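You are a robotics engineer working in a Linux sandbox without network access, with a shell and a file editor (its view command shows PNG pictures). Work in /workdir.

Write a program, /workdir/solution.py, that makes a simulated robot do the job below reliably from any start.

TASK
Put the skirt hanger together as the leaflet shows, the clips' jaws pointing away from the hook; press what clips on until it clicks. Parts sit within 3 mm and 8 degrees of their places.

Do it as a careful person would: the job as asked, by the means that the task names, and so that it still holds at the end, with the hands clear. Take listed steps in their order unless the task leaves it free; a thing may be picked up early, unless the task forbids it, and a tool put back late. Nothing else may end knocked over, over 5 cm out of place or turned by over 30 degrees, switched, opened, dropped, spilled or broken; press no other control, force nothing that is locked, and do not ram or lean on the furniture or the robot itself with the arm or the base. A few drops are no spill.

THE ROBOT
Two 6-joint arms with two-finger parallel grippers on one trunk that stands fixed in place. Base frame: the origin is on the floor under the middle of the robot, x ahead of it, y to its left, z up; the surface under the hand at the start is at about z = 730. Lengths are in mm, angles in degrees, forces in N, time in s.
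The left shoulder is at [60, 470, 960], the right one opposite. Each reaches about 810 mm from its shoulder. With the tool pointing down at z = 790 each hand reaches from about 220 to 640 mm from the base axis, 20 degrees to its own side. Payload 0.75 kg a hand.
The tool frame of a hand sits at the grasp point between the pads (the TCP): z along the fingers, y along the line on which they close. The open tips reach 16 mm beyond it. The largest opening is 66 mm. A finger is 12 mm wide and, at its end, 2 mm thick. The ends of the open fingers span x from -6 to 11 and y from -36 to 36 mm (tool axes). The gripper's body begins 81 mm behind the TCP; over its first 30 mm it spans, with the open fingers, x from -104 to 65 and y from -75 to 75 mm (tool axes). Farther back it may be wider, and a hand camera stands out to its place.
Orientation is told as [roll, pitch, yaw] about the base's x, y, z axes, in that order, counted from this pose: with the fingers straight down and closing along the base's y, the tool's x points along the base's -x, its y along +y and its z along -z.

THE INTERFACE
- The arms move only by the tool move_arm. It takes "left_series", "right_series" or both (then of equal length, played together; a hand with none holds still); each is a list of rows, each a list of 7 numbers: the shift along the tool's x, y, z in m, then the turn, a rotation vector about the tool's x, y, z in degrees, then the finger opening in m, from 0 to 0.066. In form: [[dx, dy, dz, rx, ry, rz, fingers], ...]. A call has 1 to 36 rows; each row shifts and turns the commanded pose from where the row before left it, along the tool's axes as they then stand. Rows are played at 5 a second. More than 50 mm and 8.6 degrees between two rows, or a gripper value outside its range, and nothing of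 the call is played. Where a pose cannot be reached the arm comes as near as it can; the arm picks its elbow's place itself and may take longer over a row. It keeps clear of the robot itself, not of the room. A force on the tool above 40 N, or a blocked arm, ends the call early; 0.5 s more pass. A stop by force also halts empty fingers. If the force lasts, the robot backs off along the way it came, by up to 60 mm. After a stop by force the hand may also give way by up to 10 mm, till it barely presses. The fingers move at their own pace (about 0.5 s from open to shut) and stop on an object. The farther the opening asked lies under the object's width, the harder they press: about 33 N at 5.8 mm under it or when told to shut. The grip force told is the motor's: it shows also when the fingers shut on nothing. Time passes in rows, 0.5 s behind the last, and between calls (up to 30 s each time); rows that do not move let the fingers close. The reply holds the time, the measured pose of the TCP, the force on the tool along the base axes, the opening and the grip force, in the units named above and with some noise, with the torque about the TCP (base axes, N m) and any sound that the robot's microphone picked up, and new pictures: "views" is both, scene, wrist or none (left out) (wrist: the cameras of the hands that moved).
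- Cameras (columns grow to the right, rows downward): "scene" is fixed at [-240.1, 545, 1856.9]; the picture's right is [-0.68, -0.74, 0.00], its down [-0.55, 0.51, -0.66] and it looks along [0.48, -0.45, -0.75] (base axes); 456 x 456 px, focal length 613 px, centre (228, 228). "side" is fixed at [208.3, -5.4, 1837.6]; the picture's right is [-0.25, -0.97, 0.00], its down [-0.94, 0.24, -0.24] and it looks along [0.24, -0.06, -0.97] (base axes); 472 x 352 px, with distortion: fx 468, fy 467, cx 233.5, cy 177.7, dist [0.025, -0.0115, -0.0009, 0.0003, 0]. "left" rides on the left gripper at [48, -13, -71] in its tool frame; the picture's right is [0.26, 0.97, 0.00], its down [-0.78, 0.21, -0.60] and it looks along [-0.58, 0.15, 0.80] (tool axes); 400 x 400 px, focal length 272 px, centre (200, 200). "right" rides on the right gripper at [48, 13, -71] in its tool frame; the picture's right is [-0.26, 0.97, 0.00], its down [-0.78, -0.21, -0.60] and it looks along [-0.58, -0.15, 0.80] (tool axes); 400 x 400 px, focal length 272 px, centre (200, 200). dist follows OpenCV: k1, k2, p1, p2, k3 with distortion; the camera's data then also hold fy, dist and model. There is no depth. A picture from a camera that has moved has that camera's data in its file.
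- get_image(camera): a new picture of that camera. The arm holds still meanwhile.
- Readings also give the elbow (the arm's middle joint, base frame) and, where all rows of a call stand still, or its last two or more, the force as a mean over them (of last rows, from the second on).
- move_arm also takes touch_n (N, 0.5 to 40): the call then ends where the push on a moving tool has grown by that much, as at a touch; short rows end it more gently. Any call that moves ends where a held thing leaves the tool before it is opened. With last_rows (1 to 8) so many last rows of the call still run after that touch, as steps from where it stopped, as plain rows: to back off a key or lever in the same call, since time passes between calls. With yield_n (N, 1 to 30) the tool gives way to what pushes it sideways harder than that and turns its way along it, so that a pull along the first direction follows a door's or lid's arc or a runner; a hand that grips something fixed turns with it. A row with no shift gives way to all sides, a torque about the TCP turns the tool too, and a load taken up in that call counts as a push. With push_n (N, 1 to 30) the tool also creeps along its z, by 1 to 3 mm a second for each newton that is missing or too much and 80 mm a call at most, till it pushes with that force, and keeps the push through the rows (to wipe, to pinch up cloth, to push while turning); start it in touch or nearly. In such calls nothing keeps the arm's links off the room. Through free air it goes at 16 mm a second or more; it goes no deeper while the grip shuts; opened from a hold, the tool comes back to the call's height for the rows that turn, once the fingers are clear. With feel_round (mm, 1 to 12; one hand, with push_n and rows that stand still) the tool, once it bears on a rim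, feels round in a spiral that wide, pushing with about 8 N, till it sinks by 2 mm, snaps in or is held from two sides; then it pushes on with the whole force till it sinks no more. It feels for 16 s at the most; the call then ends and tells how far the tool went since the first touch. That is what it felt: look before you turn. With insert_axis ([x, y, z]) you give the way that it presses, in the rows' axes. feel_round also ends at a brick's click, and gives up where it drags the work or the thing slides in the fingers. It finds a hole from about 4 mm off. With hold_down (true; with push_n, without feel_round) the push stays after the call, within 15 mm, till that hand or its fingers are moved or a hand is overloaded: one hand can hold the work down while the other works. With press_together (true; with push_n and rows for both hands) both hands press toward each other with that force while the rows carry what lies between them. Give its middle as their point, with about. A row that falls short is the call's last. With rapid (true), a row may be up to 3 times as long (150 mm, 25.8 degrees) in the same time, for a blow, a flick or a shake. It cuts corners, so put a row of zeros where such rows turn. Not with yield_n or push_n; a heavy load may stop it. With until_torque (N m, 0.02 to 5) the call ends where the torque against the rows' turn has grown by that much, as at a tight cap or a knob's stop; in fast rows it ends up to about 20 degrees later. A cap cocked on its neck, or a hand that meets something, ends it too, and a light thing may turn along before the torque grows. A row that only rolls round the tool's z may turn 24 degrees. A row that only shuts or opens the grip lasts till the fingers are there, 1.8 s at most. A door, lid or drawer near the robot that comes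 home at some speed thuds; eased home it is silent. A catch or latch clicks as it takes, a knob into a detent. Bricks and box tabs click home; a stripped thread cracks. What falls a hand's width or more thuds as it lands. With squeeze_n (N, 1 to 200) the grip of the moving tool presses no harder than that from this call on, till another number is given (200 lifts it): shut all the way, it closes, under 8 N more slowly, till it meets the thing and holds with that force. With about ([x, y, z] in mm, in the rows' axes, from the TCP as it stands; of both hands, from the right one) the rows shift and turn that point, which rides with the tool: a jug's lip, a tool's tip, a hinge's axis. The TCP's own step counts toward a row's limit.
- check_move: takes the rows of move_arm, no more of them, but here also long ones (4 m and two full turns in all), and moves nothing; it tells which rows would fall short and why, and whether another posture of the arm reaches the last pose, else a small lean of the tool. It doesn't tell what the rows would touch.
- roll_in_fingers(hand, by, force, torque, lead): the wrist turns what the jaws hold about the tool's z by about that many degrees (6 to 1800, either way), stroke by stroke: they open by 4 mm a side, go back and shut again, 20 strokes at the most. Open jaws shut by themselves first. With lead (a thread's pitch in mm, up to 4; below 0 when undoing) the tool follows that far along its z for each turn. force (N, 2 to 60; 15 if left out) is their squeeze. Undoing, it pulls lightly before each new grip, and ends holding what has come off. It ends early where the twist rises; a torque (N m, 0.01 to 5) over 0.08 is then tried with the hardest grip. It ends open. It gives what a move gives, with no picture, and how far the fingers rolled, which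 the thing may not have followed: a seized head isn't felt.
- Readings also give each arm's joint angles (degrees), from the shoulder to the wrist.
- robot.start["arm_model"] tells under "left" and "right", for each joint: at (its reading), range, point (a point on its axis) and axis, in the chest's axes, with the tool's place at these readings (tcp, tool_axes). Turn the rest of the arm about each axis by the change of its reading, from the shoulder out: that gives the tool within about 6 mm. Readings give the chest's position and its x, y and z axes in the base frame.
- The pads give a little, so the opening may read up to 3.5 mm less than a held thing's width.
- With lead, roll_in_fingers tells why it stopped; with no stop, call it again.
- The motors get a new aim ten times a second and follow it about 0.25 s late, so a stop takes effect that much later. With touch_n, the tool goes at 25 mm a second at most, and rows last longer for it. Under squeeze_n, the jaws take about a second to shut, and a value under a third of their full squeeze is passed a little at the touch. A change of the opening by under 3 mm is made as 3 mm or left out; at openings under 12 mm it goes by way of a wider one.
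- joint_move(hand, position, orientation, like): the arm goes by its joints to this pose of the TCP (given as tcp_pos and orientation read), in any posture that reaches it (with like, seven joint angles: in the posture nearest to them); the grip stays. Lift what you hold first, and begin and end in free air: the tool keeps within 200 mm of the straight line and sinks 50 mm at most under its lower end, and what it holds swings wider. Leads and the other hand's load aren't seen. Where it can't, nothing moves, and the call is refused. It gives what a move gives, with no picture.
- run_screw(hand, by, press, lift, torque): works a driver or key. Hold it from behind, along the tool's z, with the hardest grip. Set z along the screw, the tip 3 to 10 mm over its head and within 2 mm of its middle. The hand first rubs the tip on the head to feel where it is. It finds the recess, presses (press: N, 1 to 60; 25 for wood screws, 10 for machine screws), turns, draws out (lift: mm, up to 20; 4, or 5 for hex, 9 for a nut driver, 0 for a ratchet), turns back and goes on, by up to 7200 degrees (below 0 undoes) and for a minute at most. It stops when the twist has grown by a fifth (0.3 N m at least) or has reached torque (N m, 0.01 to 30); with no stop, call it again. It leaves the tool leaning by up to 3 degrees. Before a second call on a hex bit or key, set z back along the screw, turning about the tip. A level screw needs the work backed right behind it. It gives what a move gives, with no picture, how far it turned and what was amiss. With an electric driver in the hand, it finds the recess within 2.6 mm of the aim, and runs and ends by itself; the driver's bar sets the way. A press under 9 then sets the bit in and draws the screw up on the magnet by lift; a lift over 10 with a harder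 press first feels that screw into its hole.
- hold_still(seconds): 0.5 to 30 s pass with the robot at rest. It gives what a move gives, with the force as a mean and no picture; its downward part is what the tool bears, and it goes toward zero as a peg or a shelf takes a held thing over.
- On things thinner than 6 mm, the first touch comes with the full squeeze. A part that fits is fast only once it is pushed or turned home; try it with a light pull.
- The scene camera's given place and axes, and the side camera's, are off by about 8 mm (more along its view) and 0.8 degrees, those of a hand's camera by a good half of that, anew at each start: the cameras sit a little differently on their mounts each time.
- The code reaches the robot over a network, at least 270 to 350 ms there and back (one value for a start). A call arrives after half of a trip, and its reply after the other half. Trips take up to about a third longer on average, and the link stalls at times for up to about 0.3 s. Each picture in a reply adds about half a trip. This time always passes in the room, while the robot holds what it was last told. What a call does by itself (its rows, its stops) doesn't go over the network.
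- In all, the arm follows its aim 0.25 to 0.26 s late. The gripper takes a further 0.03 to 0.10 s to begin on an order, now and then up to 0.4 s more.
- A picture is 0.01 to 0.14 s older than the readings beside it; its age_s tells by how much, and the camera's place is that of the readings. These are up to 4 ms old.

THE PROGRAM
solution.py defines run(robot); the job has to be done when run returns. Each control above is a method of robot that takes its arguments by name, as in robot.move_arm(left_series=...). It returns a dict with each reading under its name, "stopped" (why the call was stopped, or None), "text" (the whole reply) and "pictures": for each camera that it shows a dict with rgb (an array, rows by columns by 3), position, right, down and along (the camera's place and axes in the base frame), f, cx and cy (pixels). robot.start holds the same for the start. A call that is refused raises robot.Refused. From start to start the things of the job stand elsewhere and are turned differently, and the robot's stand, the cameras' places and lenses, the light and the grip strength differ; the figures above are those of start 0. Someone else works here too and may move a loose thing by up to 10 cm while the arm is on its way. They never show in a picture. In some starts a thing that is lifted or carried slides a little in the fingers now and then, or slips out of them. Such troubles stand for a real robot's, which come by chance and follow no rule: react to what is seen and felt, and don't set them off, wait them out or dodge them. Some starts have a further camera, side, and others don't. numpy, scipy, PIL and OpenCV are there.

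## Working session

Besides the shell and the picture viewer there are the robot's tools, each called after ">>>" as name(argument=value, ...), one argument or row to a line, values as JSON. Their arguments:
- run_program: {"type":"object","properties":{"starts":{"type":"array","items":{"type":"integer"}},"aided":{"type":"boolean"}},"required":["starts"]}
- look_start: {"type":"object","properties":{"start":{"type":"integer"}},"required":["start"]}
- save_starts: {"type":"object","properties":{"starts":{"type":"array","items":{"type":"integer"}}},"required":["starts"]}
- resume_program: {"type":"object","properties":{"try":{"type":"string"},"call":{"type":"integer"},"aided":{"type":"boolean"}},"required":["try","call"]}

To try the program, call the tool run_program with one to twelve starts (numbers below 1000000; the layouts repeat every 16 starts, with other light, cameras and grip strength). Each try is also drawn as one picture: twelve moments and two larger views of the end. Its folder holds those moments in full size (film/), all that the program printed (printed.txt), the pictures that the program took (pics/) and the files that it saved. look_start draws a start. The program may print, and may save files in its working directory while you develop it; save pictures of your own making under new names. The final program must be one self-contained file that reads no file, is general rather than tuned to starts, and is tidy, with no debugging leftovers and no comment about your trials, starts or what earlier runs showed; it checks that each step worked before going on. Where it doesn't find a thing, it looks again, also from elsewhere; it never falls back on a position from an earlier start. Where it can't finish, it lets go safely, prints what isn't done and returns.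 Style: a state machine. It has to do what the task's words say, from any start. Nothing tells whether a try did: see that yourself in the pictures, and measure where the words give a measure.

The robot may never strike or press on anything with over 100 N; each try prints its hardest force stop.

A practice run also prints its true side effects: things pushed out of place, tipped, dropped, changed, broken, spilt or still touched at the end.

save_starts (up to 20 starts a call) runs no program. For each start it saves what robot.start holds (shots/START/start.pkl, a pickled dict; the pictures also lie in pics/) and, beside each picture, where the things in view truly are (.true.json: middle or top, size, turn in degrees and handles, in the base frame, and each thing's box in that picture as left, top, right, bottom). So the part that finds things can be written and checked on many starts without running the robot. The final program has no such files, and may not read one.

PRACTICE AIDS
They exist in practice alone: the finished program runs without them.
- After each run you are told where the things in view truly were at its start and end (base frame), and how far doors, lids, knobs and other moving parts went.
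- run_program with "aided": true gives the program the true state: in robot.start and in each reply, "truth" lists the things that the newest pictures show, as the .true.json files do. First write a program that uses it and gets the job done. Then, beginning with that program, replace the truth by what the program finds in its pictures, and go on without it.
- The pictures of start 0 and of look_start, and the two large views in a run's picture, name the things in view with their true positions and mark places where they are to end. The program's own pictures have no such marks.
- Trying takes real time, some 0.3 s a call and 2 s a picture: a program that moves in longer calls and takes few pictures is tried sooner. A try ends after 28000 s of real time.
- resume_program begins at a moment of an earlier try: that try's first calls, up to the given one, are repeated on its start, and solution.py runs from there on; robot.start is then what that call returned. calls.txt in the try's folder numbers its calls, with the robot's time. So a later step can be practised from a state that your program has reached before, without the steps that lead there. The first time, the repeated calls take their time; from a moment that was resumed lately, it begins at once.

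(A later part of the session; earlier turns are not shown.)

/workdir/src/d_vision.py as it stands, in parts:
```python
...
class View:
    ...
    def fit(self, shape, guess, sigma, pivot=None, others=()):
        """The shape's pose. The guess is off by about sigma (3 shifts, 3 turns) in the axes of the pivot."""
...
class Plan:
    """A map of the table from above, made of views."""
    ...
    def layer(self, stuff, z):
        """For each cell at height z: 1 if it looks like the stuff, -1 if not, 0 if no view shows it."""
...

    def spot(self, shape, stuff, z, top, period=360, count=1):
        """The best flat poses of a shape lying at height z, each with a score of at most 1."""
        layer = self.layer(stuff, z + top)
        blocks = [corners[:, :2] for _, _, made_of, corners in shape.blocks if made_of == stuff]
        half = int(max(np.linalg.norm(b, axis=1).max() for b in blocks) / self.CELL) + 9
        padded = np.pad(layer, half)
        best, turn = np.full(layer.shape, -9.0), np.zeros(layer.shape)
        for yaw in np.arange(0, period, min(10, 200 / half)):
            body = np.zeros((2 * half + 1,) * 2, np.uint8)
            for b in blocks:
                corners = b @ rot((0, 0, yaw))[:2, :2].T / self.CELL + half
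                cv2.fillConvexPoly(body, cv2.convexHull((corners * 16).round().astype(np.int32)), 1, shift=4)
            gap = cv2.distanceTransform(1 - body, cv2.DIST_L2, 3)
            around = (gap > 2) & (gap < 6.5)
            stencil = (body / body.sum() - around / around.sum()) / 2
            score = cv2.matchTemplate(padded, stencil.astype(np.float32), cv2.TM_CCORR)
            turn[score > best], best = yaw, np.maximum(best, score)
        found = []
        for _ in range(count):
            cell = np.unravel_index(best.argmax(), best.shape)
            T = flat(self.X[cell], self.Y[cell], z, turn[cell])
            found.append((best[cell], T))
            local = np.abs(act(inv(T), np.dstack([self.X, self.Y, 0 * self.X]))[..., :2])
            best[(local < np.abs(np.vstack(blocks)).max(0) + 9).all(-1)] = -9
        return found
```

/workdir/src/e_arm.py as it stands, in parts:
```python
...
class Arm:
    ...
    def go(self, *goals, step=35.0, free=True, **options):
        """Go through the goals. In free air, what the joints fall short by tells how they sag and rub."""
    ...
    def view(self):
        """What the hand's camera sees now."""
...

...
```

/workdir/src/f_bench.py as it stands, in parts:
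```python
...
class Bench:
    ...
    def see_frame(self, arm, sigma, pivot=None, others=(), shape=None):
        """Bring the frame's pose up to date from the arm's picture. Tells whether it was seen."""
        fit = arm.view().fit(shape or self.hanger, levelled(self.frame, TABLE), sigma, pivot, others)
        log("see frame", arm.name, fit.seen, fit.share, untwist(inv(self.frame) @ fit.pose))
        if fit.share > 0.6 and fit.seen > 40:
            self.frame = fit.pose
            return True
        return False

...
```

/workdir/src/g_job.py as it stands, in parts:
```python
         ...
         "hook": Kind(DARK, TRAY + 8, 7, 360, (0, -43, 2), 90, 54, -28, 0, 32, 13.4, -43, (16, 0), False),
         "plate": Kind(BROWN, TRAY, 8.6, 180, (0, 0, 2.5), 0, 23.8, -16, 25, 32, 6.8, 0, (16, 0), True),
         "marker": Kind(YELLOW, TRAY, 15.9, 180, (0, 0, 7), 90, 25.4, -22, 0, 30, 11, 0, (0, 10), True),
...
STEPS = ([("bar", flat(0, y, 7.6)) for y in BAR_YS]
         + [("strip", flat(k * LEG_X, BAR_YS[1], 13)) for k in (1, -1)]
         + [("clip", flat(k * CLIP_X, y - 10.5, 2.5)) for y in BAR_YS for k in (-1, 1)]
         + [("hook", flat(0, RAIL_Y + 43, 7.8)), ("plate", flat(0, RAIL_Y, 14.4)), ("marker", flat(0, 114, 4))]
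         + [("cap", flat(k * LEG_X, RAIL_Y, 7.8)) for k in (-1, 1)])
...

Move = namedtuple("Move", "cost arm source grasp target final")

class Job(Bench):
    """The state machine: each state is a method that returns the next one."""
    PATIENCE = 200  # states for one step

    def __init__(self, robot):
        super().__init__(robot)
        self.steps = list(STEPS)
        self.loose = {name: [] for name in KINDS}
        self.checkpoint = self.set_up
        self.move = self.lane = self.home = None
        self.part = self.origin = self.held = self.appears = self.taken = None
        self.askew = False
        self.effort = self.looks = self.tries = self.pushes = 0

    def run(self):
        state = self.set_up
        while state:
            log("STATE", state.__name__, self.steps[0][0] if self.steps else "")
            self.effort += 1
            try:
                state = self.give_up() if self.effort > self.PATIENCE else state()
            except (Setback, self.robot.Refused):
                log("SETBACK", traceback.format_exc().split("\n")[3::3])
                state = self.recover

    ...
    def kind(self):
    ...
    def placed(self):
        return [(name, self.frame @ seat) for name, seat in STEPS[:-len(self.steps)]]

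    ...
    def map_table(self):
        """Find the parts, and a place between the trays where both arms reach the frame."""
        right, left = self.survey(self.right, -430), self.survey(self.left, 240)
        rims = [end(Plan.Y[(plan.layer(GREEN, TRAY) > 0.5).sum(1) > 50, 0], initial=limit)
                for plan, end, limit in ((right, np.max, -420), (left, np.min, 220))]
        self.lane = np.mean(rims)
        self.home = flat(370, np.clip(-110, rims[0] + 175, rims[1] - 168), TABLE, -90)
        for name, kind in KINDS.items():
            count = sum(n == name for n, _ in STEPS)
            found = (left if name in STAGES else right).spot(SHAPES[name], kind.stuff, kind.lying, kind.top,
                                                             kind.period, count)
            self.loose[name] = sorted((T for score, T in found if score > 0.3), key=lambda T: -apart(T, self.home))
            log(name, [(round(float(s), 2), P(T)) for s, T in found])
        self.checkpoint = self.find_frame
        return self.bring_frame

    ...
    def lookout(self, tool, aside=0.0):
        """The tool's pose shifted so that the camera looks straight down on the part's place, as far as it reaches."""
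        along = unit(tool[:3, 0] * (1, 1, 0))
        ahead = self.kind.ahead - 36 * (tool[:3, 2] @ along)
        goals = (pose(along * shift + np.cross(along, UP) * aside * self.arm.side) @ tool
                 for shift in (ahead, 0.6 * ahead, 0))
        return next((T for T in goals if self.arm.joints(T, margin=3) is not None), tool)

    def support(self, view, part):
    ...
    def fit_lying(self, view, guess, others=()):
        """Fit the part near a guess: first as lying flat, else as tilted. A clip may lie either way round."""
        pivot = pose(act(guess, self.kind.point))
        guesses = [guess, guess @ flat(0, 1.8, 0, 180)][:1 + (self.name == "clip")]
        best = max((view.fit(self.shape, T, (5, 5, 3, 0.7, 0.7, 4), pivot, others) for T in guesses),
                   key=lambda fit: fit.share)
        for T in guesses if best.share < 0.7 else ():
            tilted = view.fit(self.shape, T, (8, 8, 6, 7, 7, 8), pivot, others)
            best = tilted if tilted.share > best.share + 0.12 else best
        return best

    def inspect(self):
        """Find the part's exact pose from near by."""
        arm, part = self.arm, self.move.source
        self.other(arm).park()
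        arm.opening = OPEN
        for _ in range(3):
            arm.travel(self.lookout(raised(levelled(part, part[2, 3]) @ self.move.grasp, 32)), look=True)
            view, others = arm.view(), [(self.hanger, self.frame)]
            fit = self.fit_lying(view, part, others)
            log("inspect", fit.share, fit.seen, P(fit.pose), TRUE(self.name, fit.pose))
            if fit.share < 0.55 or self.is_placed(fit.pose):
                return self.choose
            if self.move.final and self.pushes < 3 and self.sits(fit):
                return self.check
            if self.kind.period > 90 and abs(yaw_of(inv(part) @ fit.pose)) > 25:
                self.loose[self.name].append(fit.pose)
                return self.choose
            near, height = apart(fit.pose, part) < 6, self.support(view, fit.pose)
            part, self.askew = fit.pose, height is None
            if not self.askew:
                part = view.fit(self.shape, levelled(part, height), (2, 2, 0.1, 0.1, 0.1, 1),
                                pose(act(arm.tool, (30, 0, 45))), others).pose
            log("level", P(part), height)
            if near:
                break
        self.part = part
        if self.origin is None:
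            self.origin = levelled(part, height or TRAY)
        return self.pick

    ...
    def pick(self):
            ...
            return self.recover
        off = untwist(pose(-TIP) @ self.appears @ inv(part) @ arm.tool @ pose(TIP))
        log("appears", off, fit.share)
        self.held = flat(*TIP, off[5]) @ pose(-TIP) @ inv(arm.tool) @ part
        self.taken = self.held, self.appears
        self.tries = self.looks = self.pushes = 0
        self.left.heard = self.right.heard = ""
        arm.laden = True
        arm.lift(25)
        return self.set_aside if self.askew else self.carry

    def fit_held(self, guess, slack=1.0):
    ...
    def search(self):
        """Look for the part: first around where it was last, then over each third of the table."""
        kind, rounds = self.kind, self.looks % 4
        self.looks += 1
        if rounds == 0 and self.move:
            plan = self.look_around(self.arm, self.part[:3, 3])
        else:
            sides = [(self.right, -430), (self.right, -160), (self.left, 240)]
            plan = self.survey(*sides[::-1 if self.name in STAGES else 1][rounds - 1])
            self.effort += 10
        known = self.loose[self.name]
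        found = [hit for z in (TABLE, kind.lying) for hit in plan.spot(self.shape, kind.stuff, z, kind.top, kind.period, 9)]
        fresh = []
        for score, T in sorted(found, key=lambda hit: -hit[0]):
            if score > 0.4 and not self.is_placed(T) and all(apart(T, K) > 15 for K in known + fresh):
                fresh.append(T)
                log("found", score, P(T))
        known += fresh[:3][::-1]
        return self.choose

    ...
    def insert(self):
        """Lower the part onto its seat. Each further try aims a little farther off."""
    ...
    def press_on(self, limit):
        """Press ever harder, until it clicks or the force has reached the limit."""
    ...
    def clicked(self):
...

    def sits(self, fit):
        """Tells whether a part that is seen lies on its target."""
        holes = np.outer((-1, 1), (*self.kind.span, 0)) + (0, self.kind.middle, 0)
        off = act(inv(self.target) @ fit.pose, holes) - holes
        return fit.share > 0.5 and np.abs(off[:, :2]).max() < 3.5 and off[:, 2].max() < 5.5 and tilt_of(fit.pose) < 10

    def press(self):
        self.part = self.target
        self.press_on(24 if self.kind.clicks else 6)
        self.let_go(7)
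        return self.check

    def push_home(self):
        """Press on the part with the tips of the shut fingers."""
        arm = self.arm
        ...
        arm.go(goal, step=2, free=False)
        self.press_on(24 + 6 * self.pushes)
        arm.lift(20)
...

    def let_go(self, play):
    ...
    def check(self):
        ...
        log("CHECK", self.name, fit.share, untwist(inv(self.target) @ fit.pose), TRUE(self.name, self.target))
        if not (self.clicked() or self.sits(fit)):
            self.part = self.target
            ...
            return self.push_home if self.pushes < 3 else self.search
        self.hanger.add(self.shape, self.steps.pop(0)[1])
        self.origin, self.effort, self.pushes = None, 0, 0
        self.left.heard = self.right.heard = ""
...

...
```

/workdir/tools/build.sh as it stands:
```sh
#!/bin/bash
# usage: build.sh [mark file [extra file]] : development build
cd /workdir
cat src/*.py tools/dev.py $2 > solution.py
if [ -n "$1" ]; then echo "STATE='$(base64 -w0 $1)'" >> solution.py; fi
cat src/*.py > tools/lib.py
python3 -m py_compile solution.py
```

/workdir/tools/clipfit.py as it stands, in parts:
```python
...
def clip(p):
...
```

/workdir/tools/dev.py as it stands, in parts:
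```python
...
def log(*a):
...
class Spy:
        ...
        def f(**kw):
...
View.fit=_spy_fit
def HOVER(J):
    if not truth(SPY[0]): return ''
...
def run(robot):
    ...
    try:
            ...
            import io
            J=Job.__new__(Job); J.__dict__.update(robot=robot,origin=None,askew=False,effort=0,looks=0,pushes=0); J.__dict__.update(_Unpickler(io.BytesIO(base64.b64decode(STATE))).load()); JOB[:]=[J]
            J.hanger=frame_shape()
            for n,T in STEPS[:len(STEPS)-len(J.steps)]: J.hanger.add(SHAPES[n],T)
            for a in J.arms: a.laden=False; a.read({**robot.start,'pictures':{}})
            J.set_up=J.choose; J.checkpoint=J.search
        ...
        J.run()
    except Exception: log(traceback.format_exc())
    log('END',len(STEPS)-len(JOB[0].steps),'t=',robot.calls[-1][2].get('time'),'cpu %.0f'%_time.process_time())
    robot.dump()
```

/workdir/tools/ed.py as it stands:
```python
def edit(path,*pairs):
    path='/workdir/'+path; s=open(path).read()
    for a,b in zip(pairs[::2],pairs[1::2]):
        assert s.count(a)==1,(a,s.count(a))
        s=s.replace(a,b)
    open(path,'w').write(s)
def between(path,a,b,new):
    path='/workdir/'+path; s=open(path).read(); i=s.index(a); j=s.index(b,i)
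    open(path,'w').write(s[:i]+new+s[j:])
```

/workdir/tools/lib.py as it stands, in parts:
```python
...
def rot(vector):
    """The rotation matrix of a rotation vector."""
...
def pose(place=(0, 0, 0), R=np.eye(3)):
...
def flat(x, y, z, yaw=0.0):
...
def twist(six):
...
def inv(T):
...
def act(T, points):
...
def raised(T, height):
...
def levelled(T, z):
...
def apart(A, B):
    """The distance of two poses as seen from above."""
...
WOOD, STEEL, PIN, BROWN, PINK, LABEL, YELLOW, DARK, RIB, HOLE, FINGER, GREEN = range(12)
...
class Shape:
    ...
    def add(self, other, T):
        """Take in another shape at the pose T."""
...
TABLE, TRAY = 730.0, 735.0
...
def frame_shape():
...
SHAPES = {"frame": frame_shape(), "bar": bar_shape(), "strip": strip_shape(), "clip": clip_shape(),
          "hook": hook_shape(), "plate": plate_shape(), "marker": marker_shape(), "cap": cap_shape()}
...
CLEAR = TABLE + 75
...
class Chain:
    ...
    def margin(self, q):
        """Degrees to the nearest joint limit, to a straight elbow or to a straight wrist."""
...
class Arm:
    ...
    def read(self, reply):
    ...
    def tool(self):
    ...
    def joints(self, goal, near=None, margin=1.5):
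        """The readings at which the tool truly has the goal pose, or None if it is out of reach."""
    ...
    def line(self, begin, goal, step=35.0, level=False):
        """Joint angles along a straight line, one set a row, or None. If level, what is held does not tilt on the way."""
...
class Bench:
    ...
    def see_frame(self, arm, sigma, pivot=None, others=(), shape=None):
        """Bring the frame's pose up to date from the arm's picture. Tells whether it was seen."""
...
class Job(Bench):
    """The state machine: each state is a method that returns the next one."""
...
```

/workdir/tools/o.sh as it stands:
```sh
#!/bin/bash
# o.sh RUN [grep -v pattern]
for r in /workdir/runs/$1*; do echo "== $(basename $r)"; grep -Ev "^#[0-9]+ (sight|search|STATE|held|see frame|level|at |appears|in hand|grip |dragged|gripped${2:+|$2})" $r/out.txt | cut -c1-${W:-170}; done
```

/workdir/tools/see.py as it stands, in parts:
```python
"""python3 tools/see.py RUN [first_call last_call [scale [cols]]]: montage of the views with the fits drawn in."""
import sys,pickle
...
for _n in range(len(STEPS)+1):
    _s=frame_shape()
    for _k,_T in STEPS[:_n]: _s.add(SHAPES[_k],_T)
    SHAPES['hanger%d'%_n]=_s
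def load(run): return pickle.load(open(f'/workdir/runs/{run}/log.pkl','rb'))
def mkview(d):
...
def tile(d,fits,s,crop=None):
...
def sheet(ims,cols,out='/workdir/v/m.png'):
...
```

View /workdir/v/m.png

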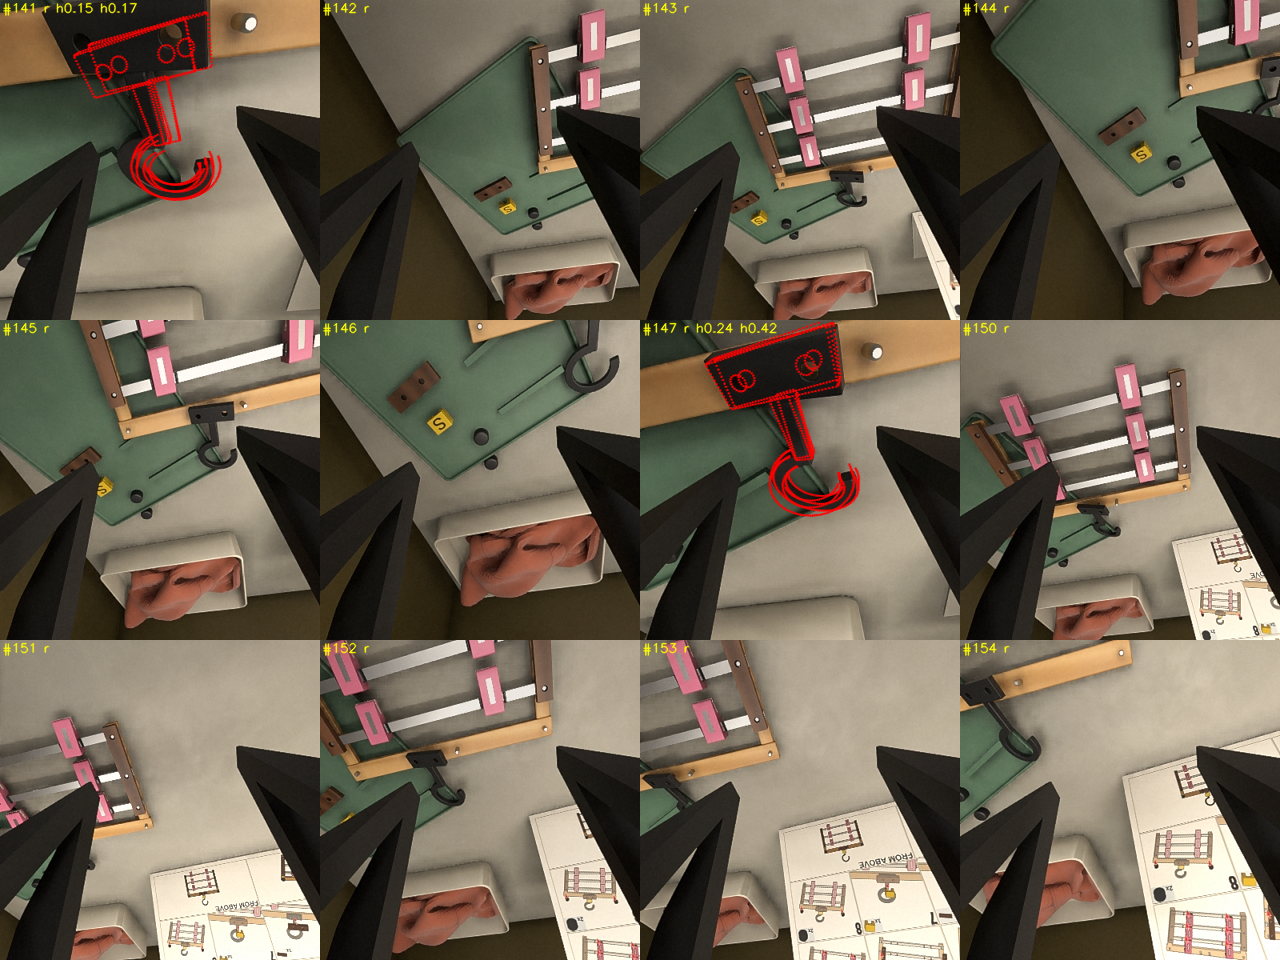

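```bash
cd /workdir && python3 - <<'E'
import sys; sys.path.insert(0,'tools')
from ed import *
G='src/g_job.py'
between(G,'    def sits(self','    def press(self','''    def miss(self, fit):
        """How far beside and how far above their places the holes of a part are seen."""
        holes = np.outer((-1, 1), (*self.kind.span, 0)) + (0, self.kind.middle, 0)
        off = act(inv(self.target) @ fit.pose, holes) - holes
        return np.abs(off[:, :2]).max(), off[:, 2].max()

''')
between(G,'        if not (self.clicked() or self.sits(fit)):','        self.hanger.add','''        beside, above = self.miss(fit)
        in_place = fit.share > 0.45 and beside < 3.5
        if not self.clicked() and (self.kind.clicks or not in_place or above > 2 + self.kind.rim / 2):
            self.part = self.target
            return self.push_home if in_place and self.pushes < 3 else self.search
''')
edit(G,"self.pushes < 3 and self.sits(fit):","self.pushes < 3 and self.miss(fit)[0] < 2.5:",
"self.press_on(24 + 6 * self.pushes)","self.press_on(24 + 3 * self.pushes if self.kind.clicks else 9)",
'''        for T in guesses if best.share < 0.7 else ():
            tilted = view.fit(self.shape, T, (8, 8, 6, 7, 7, 8), pivot, others)
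            best = tilted if tilted.share > best.share + 0.12 else best
''','''        for tilt, T in product(((0, 0), (18, 0), (-18, 0), (0, 18), (0, -18)), guesses):
            if best.share < 0.7:
                T = T @ twist((0, 0, 0.3 * abs(sum(tilt)), *tilt, 0))
                tilted = view.fit(self.shape, T, (8, 8, 6, 7, 7, 8), pivot, others)
                best = tilted if tilted.share > best.share + 0.12 else best
''',
'''        arm.lift(25)
        return self.set_aside if self.askew else self.carry
''','''        return self.lift

    def lift(self):
        """Lift the part. If it is caught on the frame and takes that along, put it down again."""
        arm, start = self.arm, self.arm.tool
        on_seat = apart(self.part, self.frame @ self.steps[0][1]) < 40
        arm.lift(25, look=on_seat)
        if on_seat and not self.see_frame(arm, (3, 3, 0.3, 0.15, 0.15, 1), pose(act(arm.tool, (30, 0, 40))),
                                          [(self.shape, arm.tool @ self.held)]):
            log("CAUGHT")
            arm.go(start, step=4, free=False)
            self.let_go(12)
            return self.find_frame
        return self.set_aside if self.askew else self.carry
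''',
"self.move = self.lane = self.home = None","self.move = self.lane = self.home = self.area = None",
'''        rims = [end(Plan.Y[(plan.layer(GREEN, TRAY) > 0.5).sum(1) > 50, 0], initial=limit)
                for plan, end, limit in ((right, np.max, -420), (left, np.min, 220))]
        self.lane = np.mean(rims)
        self.home = flat(370, np.clip(-110, rims[0] + 175, rims[1] - 168), TABLE, -90)
''','''        trays = [plan.layer(GREEN, TRAY) > 0.5 for plan in (right, left)]
        right_ys, left_ys = (Plan.Y[tray.sum(1) > 40, 0] for tray in trays)
        if not (len(right_ys) and len(left_ys)):
            self.effort += 60
            return self.map_table
        far = Plan.X[0, trays[0].sum(0) > 40].max()
        self.lane = (right_ys.max() + left_ys.min()) / 2
        self.home = flat(370, np.clip(-110, right_ys.max() + 175, left_ys.min() - 168), TABLE, -90)
        self.area = ((Plan.Y > right_ys.min() - 100) & (Plan.Y < left_ys.max() + 100)
                     & (Plan.X < far + np.where(Plan.Y < right_ys.max(), 70, 10)))
        log("trays", right_ys[[0, -1]], left_ys[[0, -1]], far)
''',
'''.spot(SHAPES[name], kind.stuff, kind.lying, kind.top,
                                                             kind.period, count)''','''.spot(SHAPES[name], kind.stuff, kind.lying, kind.top,
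                                                             kind.period, count, self.area)''',
'''        found = [hit for z in (TABLE, kind.lying) for hit in plan.spot(self.shape, kind.stuff, z, kind.top, kind.period, 9)]
''','''        found = [hit for z in (TABLE, kind.lying)
                 for hit in plan.spot(self.shape, kind.stuff, z, kind.top, kind.period, 9, self.area)]
''')
edit('src/d_vision.py',"period=360, count=1):","period=360, count=1, area=True):",
'''        found = []
        for _ in range(count):''','''        found, best = [], np.where(area, best, -9)
        for _ in range(count):''')
edit('tools/dev.py',"dict__.update(robot=robot,","dict__.update(robot=robot,area=True,",
'''log(traceback.format_exc())
    log('END\'''','''log(traceback.format_exc())
    log('END\'''')
edit(G,'''log("SETBACK", traceback.format_exc().split("\\n")[3::3])''','''log("SETBACK", WHERE())''')
edit('tools/dev.py','def HOVER(J):','''def WHERE():
    import sys
    return ' '.join('%s:%d'%(f.name,f.lineno) for f in traceback.extract_tb(sys.exc_info()[2])[1:])
def HOVER(J):''')
E
tools/build.sh runs/026_start0/mark_11.pkl
```

```text
(no output)
```

>>> resume_program(
  try="026_start0",
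  call=395,
  aided=true,
)

```text
start 0: the program ran to its end; ended at 2496 s after 407 calls; force stops 0; side effects: none; picture: runs/028_start0/film.png
truly, at the start (base frame, mm): hanger frame middle [410.0, -50.0, 741.0], turned -90.0 degrees; clip bar middle [450.0, 180.0, 748.0], turned 0.0 degrees; clip bar middle [450.0, 223.0, 748.0], turned 0.0 degrees; clip bar middle [450.0, 266.0, 748.0], turned 0.0 degrees; side strip middle [450.0, 310.0, 747.0], turned -90.0 degrees; side strip middle [450.0, 356.0, 747.0], turned -90.0 degrees; skirt clip middle [335.0, -321.0, 745.0], turned -86.0 degrees; skirt clip middle [335.0, -394.0, 745.0], turned -95.0 degrees; skirt clip middle [335.0, -470.0, 745.0], turned -88.0 degrees; skirt clip middle [413.0, -321.0, 745.0], turned -86.0 degrees; skirt clip middle [413.0, -394.0, 745.0], turned -95.0 degrees; skirt clip middle [413.0, -470.0, 745.0], turned -88.0 degrees; hanger hook middle [534.0, -340.0, 746.0], turned -90.0 degrees; head plate middle [472.0, -455.0, 739.0], turned -90.0 degrees; size marker middle [523.0, -455.0, 743.0], turned -90.0 degrees; corner cap middle [575.0, -425.0, 742.0], turned 0.0 degrees
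truly, at the end (base frame, mm): hanger frame middle [393.0, -94.0, 741.0], turned -91.0 degrees; clip bar middle [428.0, -94.0, 743.0], turned 89.0 degrees; clip bar middle [369.0, -93.0, 743.0], turned 89.0 degrees; clip bar middle [309.0, -92.0, 743.0], turned 89.0 degrees; side strip middle [367.0, -228.0, 749.0], turned 89.0 degrees; side strip middle [371.0, 42.0, 749.0], turned -91.0 degrees; skirt clip middle [418.0, -169.0, 743.0], turned -91.0 degrees; skirt clip middle [358.0, -168.0, 743.0], turned -91.0 degrees; skirt clip middle [298.0, -167.0, 743.0], turned -91.0 degrees; skirt clip middle [420.0, -19.0, 743.0], turned -91.0 degrees; skirt clip middle [360.0, -18.0, 743.0], turned -91.0 degrees; skirt clip middle [300.0, -17.0, 743.0], turned -92.0 degrees; hanger hook middle [523.0, -96.0, 741.0], turned -91.0 degrees; head plate middle [405.0, -422.0, 739.0], turned 89.0 degrees; size marker middle [523.0, -455.0, 743.0], turned -90.0 degrees; corner cap middle [575.0, -425.0, 742.0], turned 0.0 degrees
Not done: plate, marker, cap, cap
```

```bash
cd /workdir; W=200 tools/o.sh 028
```

```text
== 028_start0
#0 move right 1.25 (528.0 -330.0 743.0 y-88.2 t0.0) (0.0 -39.2 17.7 y0.0 t180.0) True
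#1 inspect 0.81 500.98 (528.3 -331.5 744.2 y-89.4 t0.8) true(534 -340 742 y-90 t0)
#14 hover [ 0.02 -0.04 15.66  0.16  0.11  0.04] bias(-0.8 -1.1 0.4 y0.0)
#15 probe [ 0.43 -0.01  6.5  -0.03 -0.   -0.11] [-4.1 -5.3  2.2]
#16 down [-0.8   1.08  1.64  0.28  0.28 -0.14] [-2.9 -3.1  7.3]
#16 IN hook 0
#17 press [-1.05  1.2   1.3   0.08  0.29 -0.22] [-6.1 -6.3 14.2]
#21 CHECK hook 0.76 [-0.42 -1.12  1.   -6.71  2.31  0.27] true(524 -97 729 y-90 t7)
#21 MARK 12 t= 909.0 cpu 1
#21 move right 2.56 (468.0 -446.0 735.0 y88.9 t0.0) (3.8 0.0 18.2 y0.0 t180.0) True
#22 inspect 0.91 164.34 (468.8 -446.0 733.9 y90.7 t0.7) true(472 -455 735 y-90 t0)
#32 SLID [ 0.    0.   -0.    0.    1.03  0.  ]
#40 SLID [ 0.    0.   -0.    0.    1.23  0.  ]
#48 SLID [ 0.    0.   -0.    0.    1.29  0.  ]
#58 SLID [ 0.    0.   -0.    0.    1.71  0.  ]
#66 SLID [ 0.71  0.   -0.    0.    1.26  0.  ]
#74 SLID [ 0.86  0.   -0.    0.    1.67  0.  ]
#82 SLID [ 1.04  0.   -0.    0.    1.6   0.  ]
#91 SLID [ 1.21  0.   -0.    0.    1.7   0.  ]
#99 SLID [ 1.42  0.   -0.   -0.    1.29  0.  ]
#106 SETBACK carry:1490 travel:813 go:765
#107 SLID [ 1.48  0.   -0.   -0.    1.08  0.  ]
#108 SETBACK carry:1490 travel:813 go:765
#109 SLID [ 1.47  0.   -0.    0.    1.03  0.  ]
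#110 SETBACK carry:1490 travel:813 go:765
#111 SLID [ 1.42  0.   -0.   -0.    0.88  0.  ]
#112 SETBACK carry:1490 travel:813 go:765
#113 SLID [ 1.42  0.   -0.    0.    0.84  0.  ]
#115 SLID [ 1.55  0.   -0.    0.    1.9   0.  ]
#123 SLID [ 1.71  0.   -0.    0.    2.01  0.  ]
#132 SLID [3.47 0.   0.   0.   0.86 0.  ]
#141 SLID [3.69 0.   0.   0.   0.   0.  ]
#148 SETBACK carry:1490 travel:813 go:765
#149 SLID [ 3.81  0.    2.68  0.   -0.    0.  ]
#151 SLID [ 3.95  0.    2.5  -0.   -0.    0.  ]
#159 SLID [ 4.13  0.    2.41 -0.    0.    0.  ]
#166 SETBACK carry:1490 travel:813 go:765
#167 SLID [ 4.17  0.    2.64 -0.   -0.    0.  ]
#168 SETBACK carry:1490 travel:813 go:765
#169 SLID [ 4.17  0.    2.66  0.   -0.    0.  ]
#170 SETBACK carry:1490 travel:813 go:765
#171 SLID [ 4.18  0.    2.68  0.   -0.    0.  ]
#172 SETBACK carry:1490 travel:813 go:765
#173 SLID [ 4.16  0.    2.71  0.   -0.    0.  ]
#174 SETBACK carry:1490 travel:813 go:765
#175 SLID [ 4.18  0.    2.73  0.   -0.    0.  ]
#176 SETBACK carry:1490 travel:813 go:765
#177 SLID [ 4.09  0.    2.68  0.   -0.   -0.  ]
#178 SETBACK carry:1490 travel:813 go:765
#179 SLID [ 4.1   0.    2.74  0.   -0.   -0.  ]
#180 SETBACK carry:1490 travel:813 go:765
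#181 SLID [ 4.19 -0.    2.76  0.   -0.   -0.  ]
#182 SETBACK carry:1490 travel:813 go:765
#183 SLID [ 4.18  0.    2.74  0.   -0.   -0.  ]
#184 SETBACK carry:1490 travel:813 go:765
#185 SLID [ 4.16  0.    2.71  0.   -0.   -0.  ]
#186 SETBACK carry:1490 travel:813 go:765
#187 SLID [ 3.95  0.    2.62  0.   -1.39 -0.  ]
#189 SLID [4.3  0.   2.38 0.   0.   0.  ]
#197 SLID [4.44 0.   2.05 0.   0.   0.  ]
#204 SETBACK carry:1490 travel:813 go:765
#205 SLID [ 5.41  0.    4.23  0.   -1.09  0.  ]
#207 SLID [ 5.47  0.    4.   -0.   -0.    0.  ]
#215 SLID [ 5.65  0.    4.23 -0.   -0.88  0.  ]
#223 SLID [ 5.81  0.    4.15 -0.   -0.    0.  ]
#230 SETBACK carry:1490 travel:813 go:765
#231 SLID [ 5.93  0.    4.22 -0.   -0.98  0.  ]
#233 SLID [ 6.    0.    4.19 -0.   -0.    0.  ]
#240 SETBACK carry:1490 travel:813 go:765
#241 SLID [ 6.12  0.    4.2  -0.   -0.97  0.  ]
#243 SLID [ 6.16  0.    4.01 -0.   -0.    0.  ]
#250 SETBACK carry:1490 travel:813 go:765
#251 SLID [ 6.32  0.    4.11 -0.   -0.91  0.  ]
#253      t=1852.8 move_arm STOP stopped in row 9 (right hand): the held thing left the tool; the commanded pose is now the measured one {}
#254 SETBACK carry:1490 travel:813 go:768 play:749
#255 DROPPED (463.2 -202.0 792.3 y90.9 t0.8)
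#259 found 0.82 (448.0 -236.0 735.0 y88.9 t0.0)
#259 found 0.77 (396.0 62.0 735.0 y0.0 t0.0)
#259 found 0.67 (378.0 -218.0 730.0 y177.8 t0.0)
#259 found 0.64 (426.0 -216.0 735.0 y0.0 t0.0)
#259 found 0.46 (332.0 -216.0 730.0 y177.8 t0.0)
#259 move right 2.02 (448.0 -236.0 735.0 y-91.1 t0.0) (-3.8 0.0 18.2 y0.0 t180.0) True
#260 inspect 0.76 169.66 (449.6 -237.5 739.4 y-92.8 t1.1) true(455 -250 738 y-94 t3)
#271 laid [ 0.05 -0.    0.3   0.04 -0.06 -0.41]
#273 move right 2.6 (468.7 -446.5 735.0 y-89.6 t0.0) (-3.8 0.0 18.2 y0.0 t180.0) True
#274 inspect 0.89 169.58 (468.6 -446.1 734.3 y-89.8 t0.5) true(471 -461 735 y89 t0)
#281 SLID [ 0.   0.  -0.   0.   1.2  0. ]
#289 SLID [ 0.   0.  -0.   0.   1.7  0. ]
#297 SLID [ 0.    0.   -0.    0.    1.76  0.  ]
#305 SLID [1.53 0.   0.   0.   1.64 0.  ]
#313 SLID [1.7  0.   0.   0.   1.69 0.  ]
#321 SLID [1.86 0.   0.   0.   1.79 0.  ]
#329 SLID [2.05 0.   0.   0.   1.82 0.  ]
#337 SLID [2.22 0.   0.   0.   1.87 0.  ]
#345 SLID [2.42 0.   0.   0.   1.77 0.  ]
#353 SLID [2.61 0.   0.   0.   1.81 0.  ]
#361 SLID [4.4  0.   3.41 0.   0.   0.  ]
#369 SLID [4.65 0.   3.63 0.   0.   0.  ]
#378 SLID [4.87 0.   3.85 0.   0.   0.  ]
#386 SLID [5.07 0.   3.93 0.   0.   0.  ]
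#393 SETBACK carry:1490 travel:813 go:765
#394 SLID [ 5.18  0.    4.48  0.   -0.    0.  ]
#395 SETBACK carry:1490 travel:813 go:765
#396 SLID [ 5.19  0.    4.5   0.   -0.    0.  ]
#397 SETBACK carry:1490 travel:813 go:765
#398 SLID [ 5.18  0.    4.5   0.   -0.    0.  ]
#399 SETBACK carry:1490 travel:813 go:765
#400 SLID [ 5.19  0.    4.48  0.   -0.    0.  ]
#401 SETBACK carry:1490 travel:813 go:765
#402 SLID [ 5.19  0.    4.52  0.   -0.    0.  ]
#407 END 12 t= 2495.8 cpu 200
```

```bash
cd /workdir && grep -E "^#(2[2-9]|3[0-9]|4[0-2]) " runs/028_start0/out.txt | cut -c1-150; python3 - <<'E'
import sys
sys.path.insert(0,'/workdir/tools')
from see import *
calls,DATA,V,F=load('028_start0')
ims=[]
for n in sorted(set(d['n'] for d in V if 21<d['n']<=40)):
    ks=[k for k,d in enumerate(V) if d['n']==n]
    if ks: ims.append(tile(V[ks[0]],[f for f in F if f['view'] in ks][-2:],1.2))
sheet(ims[:8],4)
E
```

```text
#22 inspect 0.91 164.34 (468.8 -446.0 733.9 y90.7 t0.7) true(472 -455 735 y-90 t0)
#22 level (468.7 -446.5 734.9 y90.4 t0.0) 735.0
#22 STATE pick plate
#29 at [ 0.27 -0.21 -0.17 -0.    0.18 -0.38] [-5.6  0.5  1.8] 38.8
#30 grip 22.8 [-5.2  0.1  2.1]
#30 appears [ 0.65 -0.08 -0.86  0.07 -0.08 -0.  ] 0.72
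#30 STATE lift plate
#31 STATE carry plate
#32 held 0.83 185.04 [ 0.02  0.09 -0.95  0.19  1.03  0.34] 22.8
#32 SLID [ 0.    0.   -0.    0.    1.03  0.  ]
#32 see frame right 530.69 0.41 [-1.76 -1.2   0.59 -0.19  0.1  -0.61]
#32 see frame right 531.29 0.41 [-1.78 -1.2   0.59 -0.19  0.1  -0.62]
#32 STATE find_frame plate
#36 search 0.56 [384. -90.] -89.9
#37 sight left 1342.06 0.8 [-0.96  1.44  0.91 -0.37 -0.21  0.17]
#38 sight left 1572.04 0.85 [ 0.15 -0.62  0.84 -0.43  0.   -0.16]
#38 STATE bring_frame plate
#38 STATE carry plate
#40 held 0.83 185.09 [ 0.19  0.13 -1.08  0.14  1.23  0.33] 22.8
#40 SLID [ 0.    0.   -0.    0.    1.23  0.  ]
#40 see frame right 554.29 0.46 [-0.91 -0.48 -0.23 -0.11  0.09 -0.45]
#40 see frame right 554.43 0.45 [-0.88 -0.47 -0.22 -0.1   0.09 -0.44]
#40 STATE find_frame plate
```

View /workdir/v/m.png

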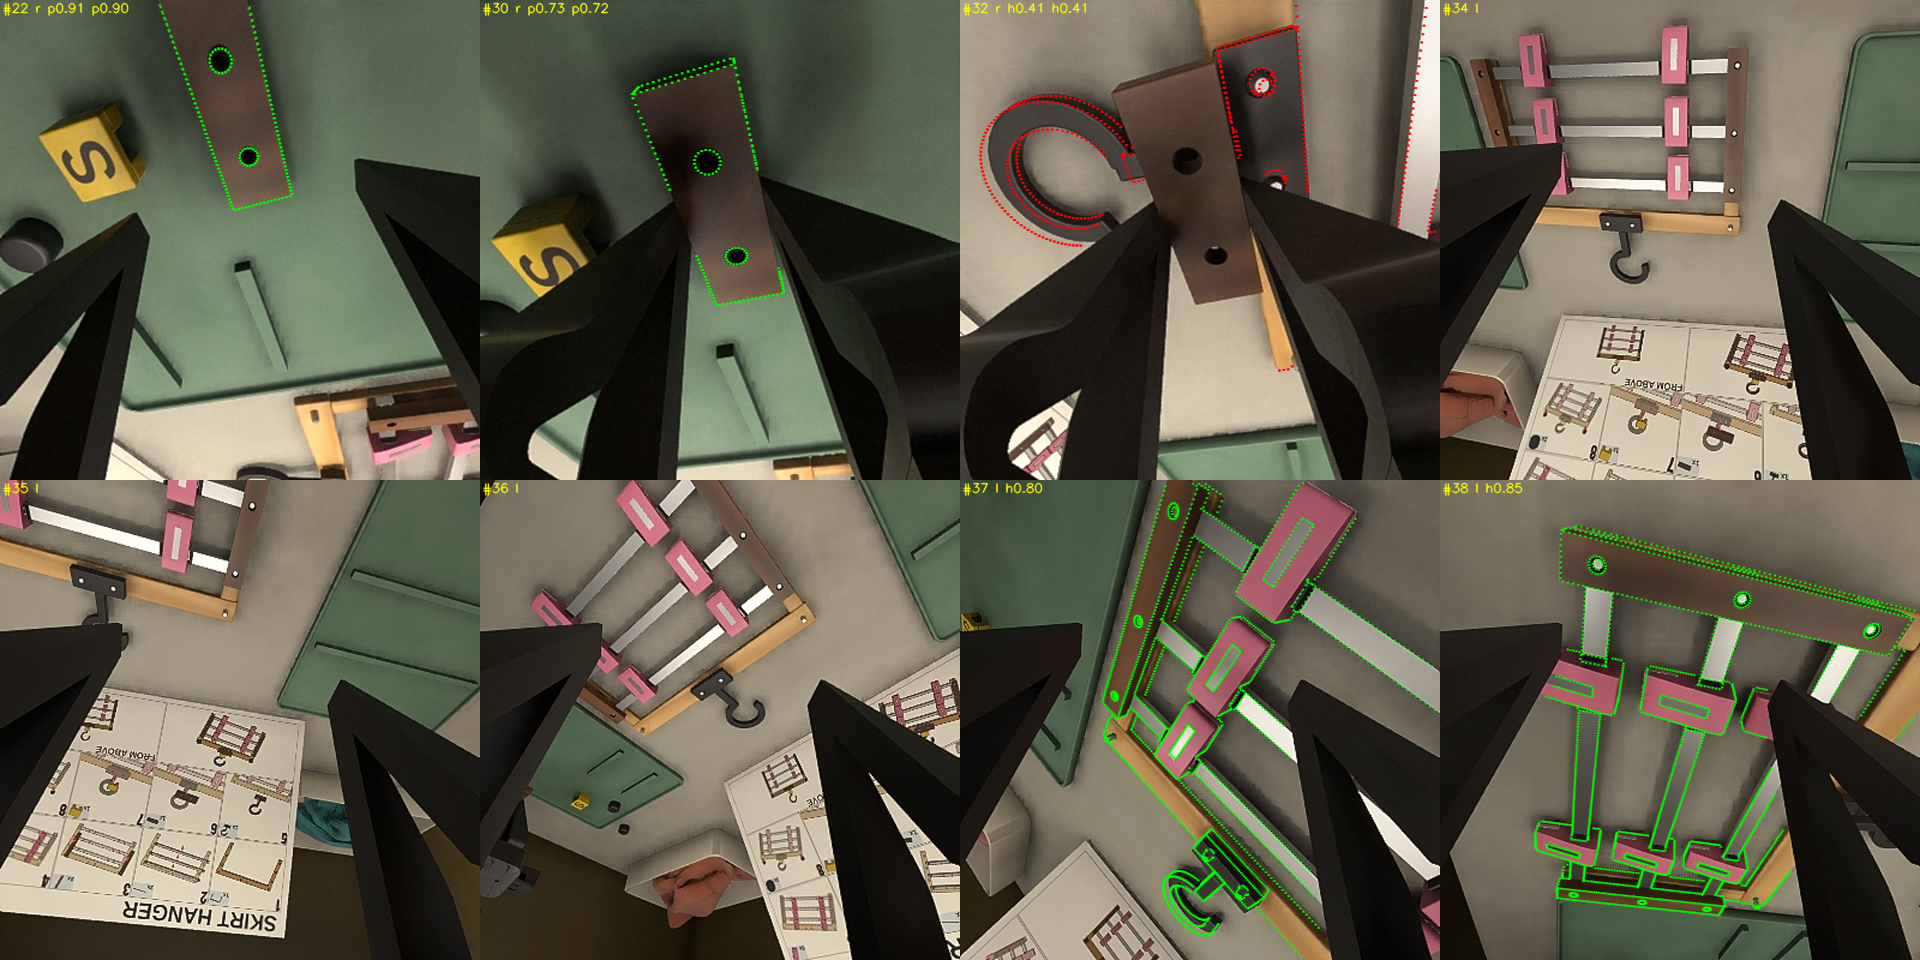

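```bash
cd /workdir && cat > tools/offline.py <<'E'
import sys,pickle,types
sys.path.insert(0,'/workdir/tools')
import lib
from see import *
class Fake:
    class Refused(Exception): pass
class U(pickle.Unpickler):
    def persistent_load(s,k): return Fake() if k=='robot' else None if k=='plan' else getattr(lib,k)
lib.log=lambda *a:None
def job(run,tag):
    J=Job.__new__(Job); J.__dict__.update(U(open(f'/workdir/runs/{run}/mark_{tag}.pkl','rb')).load()); return J
E
python3 - <<'E'
import sys; sys.path.insert(0,'/workdir/tools')
from offline import *
J=job('028_start0',12); calls,DATA,V,F=load('028_start0')
a=J.right; a.read(calls[106][2]); print(a.q,a.tool[:3,3],a.chain.margin(a.q), a.chain.limits.T)
d=[d for d in V if d['n']==99][0]; goal=d['tool']; print(goal[:3,3],d['q'],a.joints(goal))
up=raised(goal,CLEAR-goal[2,3]); l=a.line(a.q,up,35,True); print(l is None, a.joints(up))
for n in (99,106,107,108,115): print(n,calls[n][2]['right_joint angles'],calls[n][2]['right_tcp_pos'])
E
grep -E "^#(99|10[0-9]) " runs/028_start0/out.txt | cut -c1-150
```

```text
[ 10.8   14.65 119.06  -2.45  44.78 -78.75] [ 406.09 -403.27  829.05] 36.77913708131045 [[-175. -104.    2. -175. -105. -175.]
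 [ 175.   70.  178.  175.  126.  175.]]
[493.06 -69.81 775.16] [ 42.55  63.6   39.41  -2.63  76.1  -46.31] [ 42.88  64.65  37.29  -2.63  77.15 -46.11]
True None
99 [42.5, 63.5, 0.0, 39.5, -2.6, 76.0, -46.3] [500.9, -77.2, 773.0]
106 [10.8, 14.6, 0.0, 119.1, -2.4, 44.8, -78.8] [410.3, -409.3, 828.3]
107 [10.8, 14.6, 0.0, 119.1, -2.4, 44.8, -78.8] [410.3, -409.3, 828.4]
108 [10.8, 14.0, 0.0, 118.5, -2.4, 46.1, -78.9] [411.3, -408.9, 834.6]
115 [42.5, 62.8, 0.0, 40.6, -3.2, 75.5, -46.4] [502.4, -79.7, 775.7]
#99 held 0.82 221.05 [ 1.42  0.05 -0.87 -0.13  1.29  0.17] 22.8
#99 SLID [ 1.42  0.   -0.   -0.    1.29  0.  ]
#99 see frame right 541.28 0.48 [-1.47 -1.52 -0.34 -0.13  0.08 -0.5 ]
#99 see frame right 541.05 0.48 [-1.52 -1.54 -0.3  -0.17  0.04 -0.55]
#99 STATE find_frame plate
#103 search 0.58 [386. -90.] -89.9
#104 sight left 1318.58 0.79 [-4.58 -0.02 -0.41  0.08 -0.17  0.22]
#105 sight left 1209.29 0.84 [ 0.59  0.97  0.28 -0.27 -0.08 -0.03]
#105 STATE bring_frame plate
#105 STATE carry plate
#106 SETBACK carry:1490 travel:813 go:765
#106 STATE recover plate
#107 held 0.84 221.9 [ 1.48  0.04 -0.69 -0.05  1.08  0.18] 22.8
#107 SLID [ 1.48  0.   -0.   -0.    1.08  0.  ]
#108 STATE bring_frame plate
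#108 STATE carry plate
#108 SETBACK carry:1490 travel:813 go:765
#108 STATE recover plate
#109 held 0.83 186.14 [ 1.47  0.02 -0.66  0.04  1.03  0.17] 22.8
#109 SLID [ 1.47  0.   -0.    0.    1.03  0.  ]
```

```bash
cd /workdir && python3 - <<'E'
import sys; sys.path.insert(0,'tools')
from ed import *
G='src/g_job.py'
edit(G,'''Move = namedtuple(''','''
def assembled(count):
    """The parts that are on the frame after so many steps. The hook droops until the plate holds it."""
    droop = pose((0, -32, 0), rot((-7, 0, 0))) @ pose((0, 32, 0))
    return [(name, seat @ droop if name == "hook" and k == count - 1 else seat)
            for k, (name, seat) in enumerate(STEPS[:count])]


def hanger_shape(count):
    shape = frame_shape()
    for name, seat in assembled(count):
        shape.add(SHAPES[name], seat)
    return shape


Move = namedtuple(''',
"for name, seat in STEPS[:-len(self.steps)]]","for name, seat in assembled(len(STEPS) - len(self.steps))]",
"        self.hanger.add(self.shape, self.steps.pop(0)[1])\n","        del self.steps[0]\n        self.hanger = hanger_shape(len(STEPS) - len(self.steps))\n",
'''        return next((T for T in goals if self.arm.joints(T, margin=3) is not None), tool)
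''','''        return next((T for T in goals if self.arm.joints(raised(T, CLEAR - T[2, 3]), margin=4) is not None
                     and self.arm.joints(T, margin=4) is not None), tool)
''',
"0, 23.8, -16, 25, 32,","0, 23.8, -20, 28, 32,")
edit('src/f_bench.py','''        fit = arm.view().fit(shape or self.hanger, levelled(self.frame, TABLE), sigma, pivot, others)
''','''        fit = arm.view().fit(shape or self.hanger, levelled(self.frame, TABLE), sigma, pivot, others)
''',"        if fit.share > 0.6 and fit.seen > 40:","        if fit.share > (0.45 if apart(fit.pose, self.frame) < 4 else 0.58) and fit.seen > 40:")
edit('tools/dev.py','''            J.hanger=frame_shape()
            for n,T in STEPS[:len(STEPS)-len(J.steps)]: J.hanger.add(SHAPES[n],T)
''','''            J.steps=STEPS[len(STEPS)-len(J.steps):]; J.hanger=hanger_shape(len(STEPS)-len(J.steps))
''')
between('tools/see.py',"    _s=frame_shape()","def load","    SHAPES['hanger%d'%_n]=hanger_shape(_n)\n")
E
sed -i 's/PATIENCE = 200/PATIENCE = 90/' src/g_job.py; tools/build.sh runs/028_start0/mark_12.pkl; grep -h "see frame" runs/02[4-8]*/out.txt | awk '{print int($6*20)/20}' | sort | uniq -c
```

```text
      2 0
      1 0.1
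      1 0.3
     13 0.4
     58 0.45
      1 0.5
      3 0.6
      6 0.65
      6 0.7
     22 0.75
     33 0.8
     12 0.85
     16 0.9
      2 0.95
```

>>> resume_program(
  try="028_start0",
  call=416,
  aided=true,
)

```text
start 0: the program ran to its end; ended at 1295 s after 159 calls; force stops 0; side effects: none; picture: runs/029_start0/film.png
truly, at the start (base frame, mm): hanger frame middle [410.0, -50.0, 741.0], turned -90.0 degrees; clip bar middle [450.0, 180.0, 748.0], turned 0.0 degrees; clip bar middle [450.0, 223.0, 748.0], turned 0.0 degrees; clip bar middle [450.0, 266.0, 748.0], turned 0.0 degrees; side strip middle [450.0, 310.0, 747.0], turned -90.0 degrees; side strip middle [450.0, 356.0, 747.0], turned -90.0 degrees; skirt clip middle [335.0, -321.0, 745.0], turned -86.0 degrees; skirt clip middle [335.0, -394.0, 745.0], turned -95.0 degrees; skirt clip middle [335.0, -470.0, 745.0], turned -88.0 degrees; skirt clip middle [413.0, -321.0, 745.0], turned -86.0 degrees; skirt clip middle [413.0, -394.0, 745.0], turned -95.0 degrees; skirt clip middle [413.0, -470.0, 745.0], turned -88.0 degrees; hanger hook middle [534.0, -340.0, 746.0], turned -90.0 degrees; head plate middle [472.0, -455.0, 739.0], turned -90.0 degrees; size marker middle [523.0, -455.0, 743.0], turned -90.0 degrees; corner cap middle [575.0, -425.0, 742.0], turned 0.0 degrees
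truly, at the end (base frame, mm): hanger frame middle [397.0, -94.0, 741.0], turned -90.0 degrees; clip bar middle [432.0, -95.0, 743.0], turned 90.0 degrees; clip bar middle [372.0, -95.0, 743.0], turned 90.0 degrees; clip bar middle [312.0, -95.0, 743.0], turned 90.0 degrees; side strip middle [372.0, -229.0, 749.0], turned 90.0 degrees; side strip middle [372.0, 41.0, 749.0], turned -90.0 degrees; skirt clip middle [422.0, -169.0, 743.0], turned -91.0 degrees; skirt clip middle [362.0, -169.0, 743.0], turned -91.0 degrees; skirt clip middle [302.0, -169.0, 743.0], turned -90.0 degrees; skirt clip middle [422.0, -20.0, 743.0], turned -90.0 degrees; skirt clip middle [362.0, -19.0, 743.0], turned -90.0 degrees; skirt clip middle [302.0, -19.0, 743.0], turned -92.0 degrees; hanger hook middle [527.0, -95.0, 742.0], turned -90.0 degrees; head plate middle [482.0, -95.0, 751.0], turned -91.0 degrees; size marker middle [510.0, -95.0, 744.0], turned -91.0 degrees; corner cap middle [575.0, -425.0, 742.0], turned 0.0 degrees
Not done: cap, cap
```

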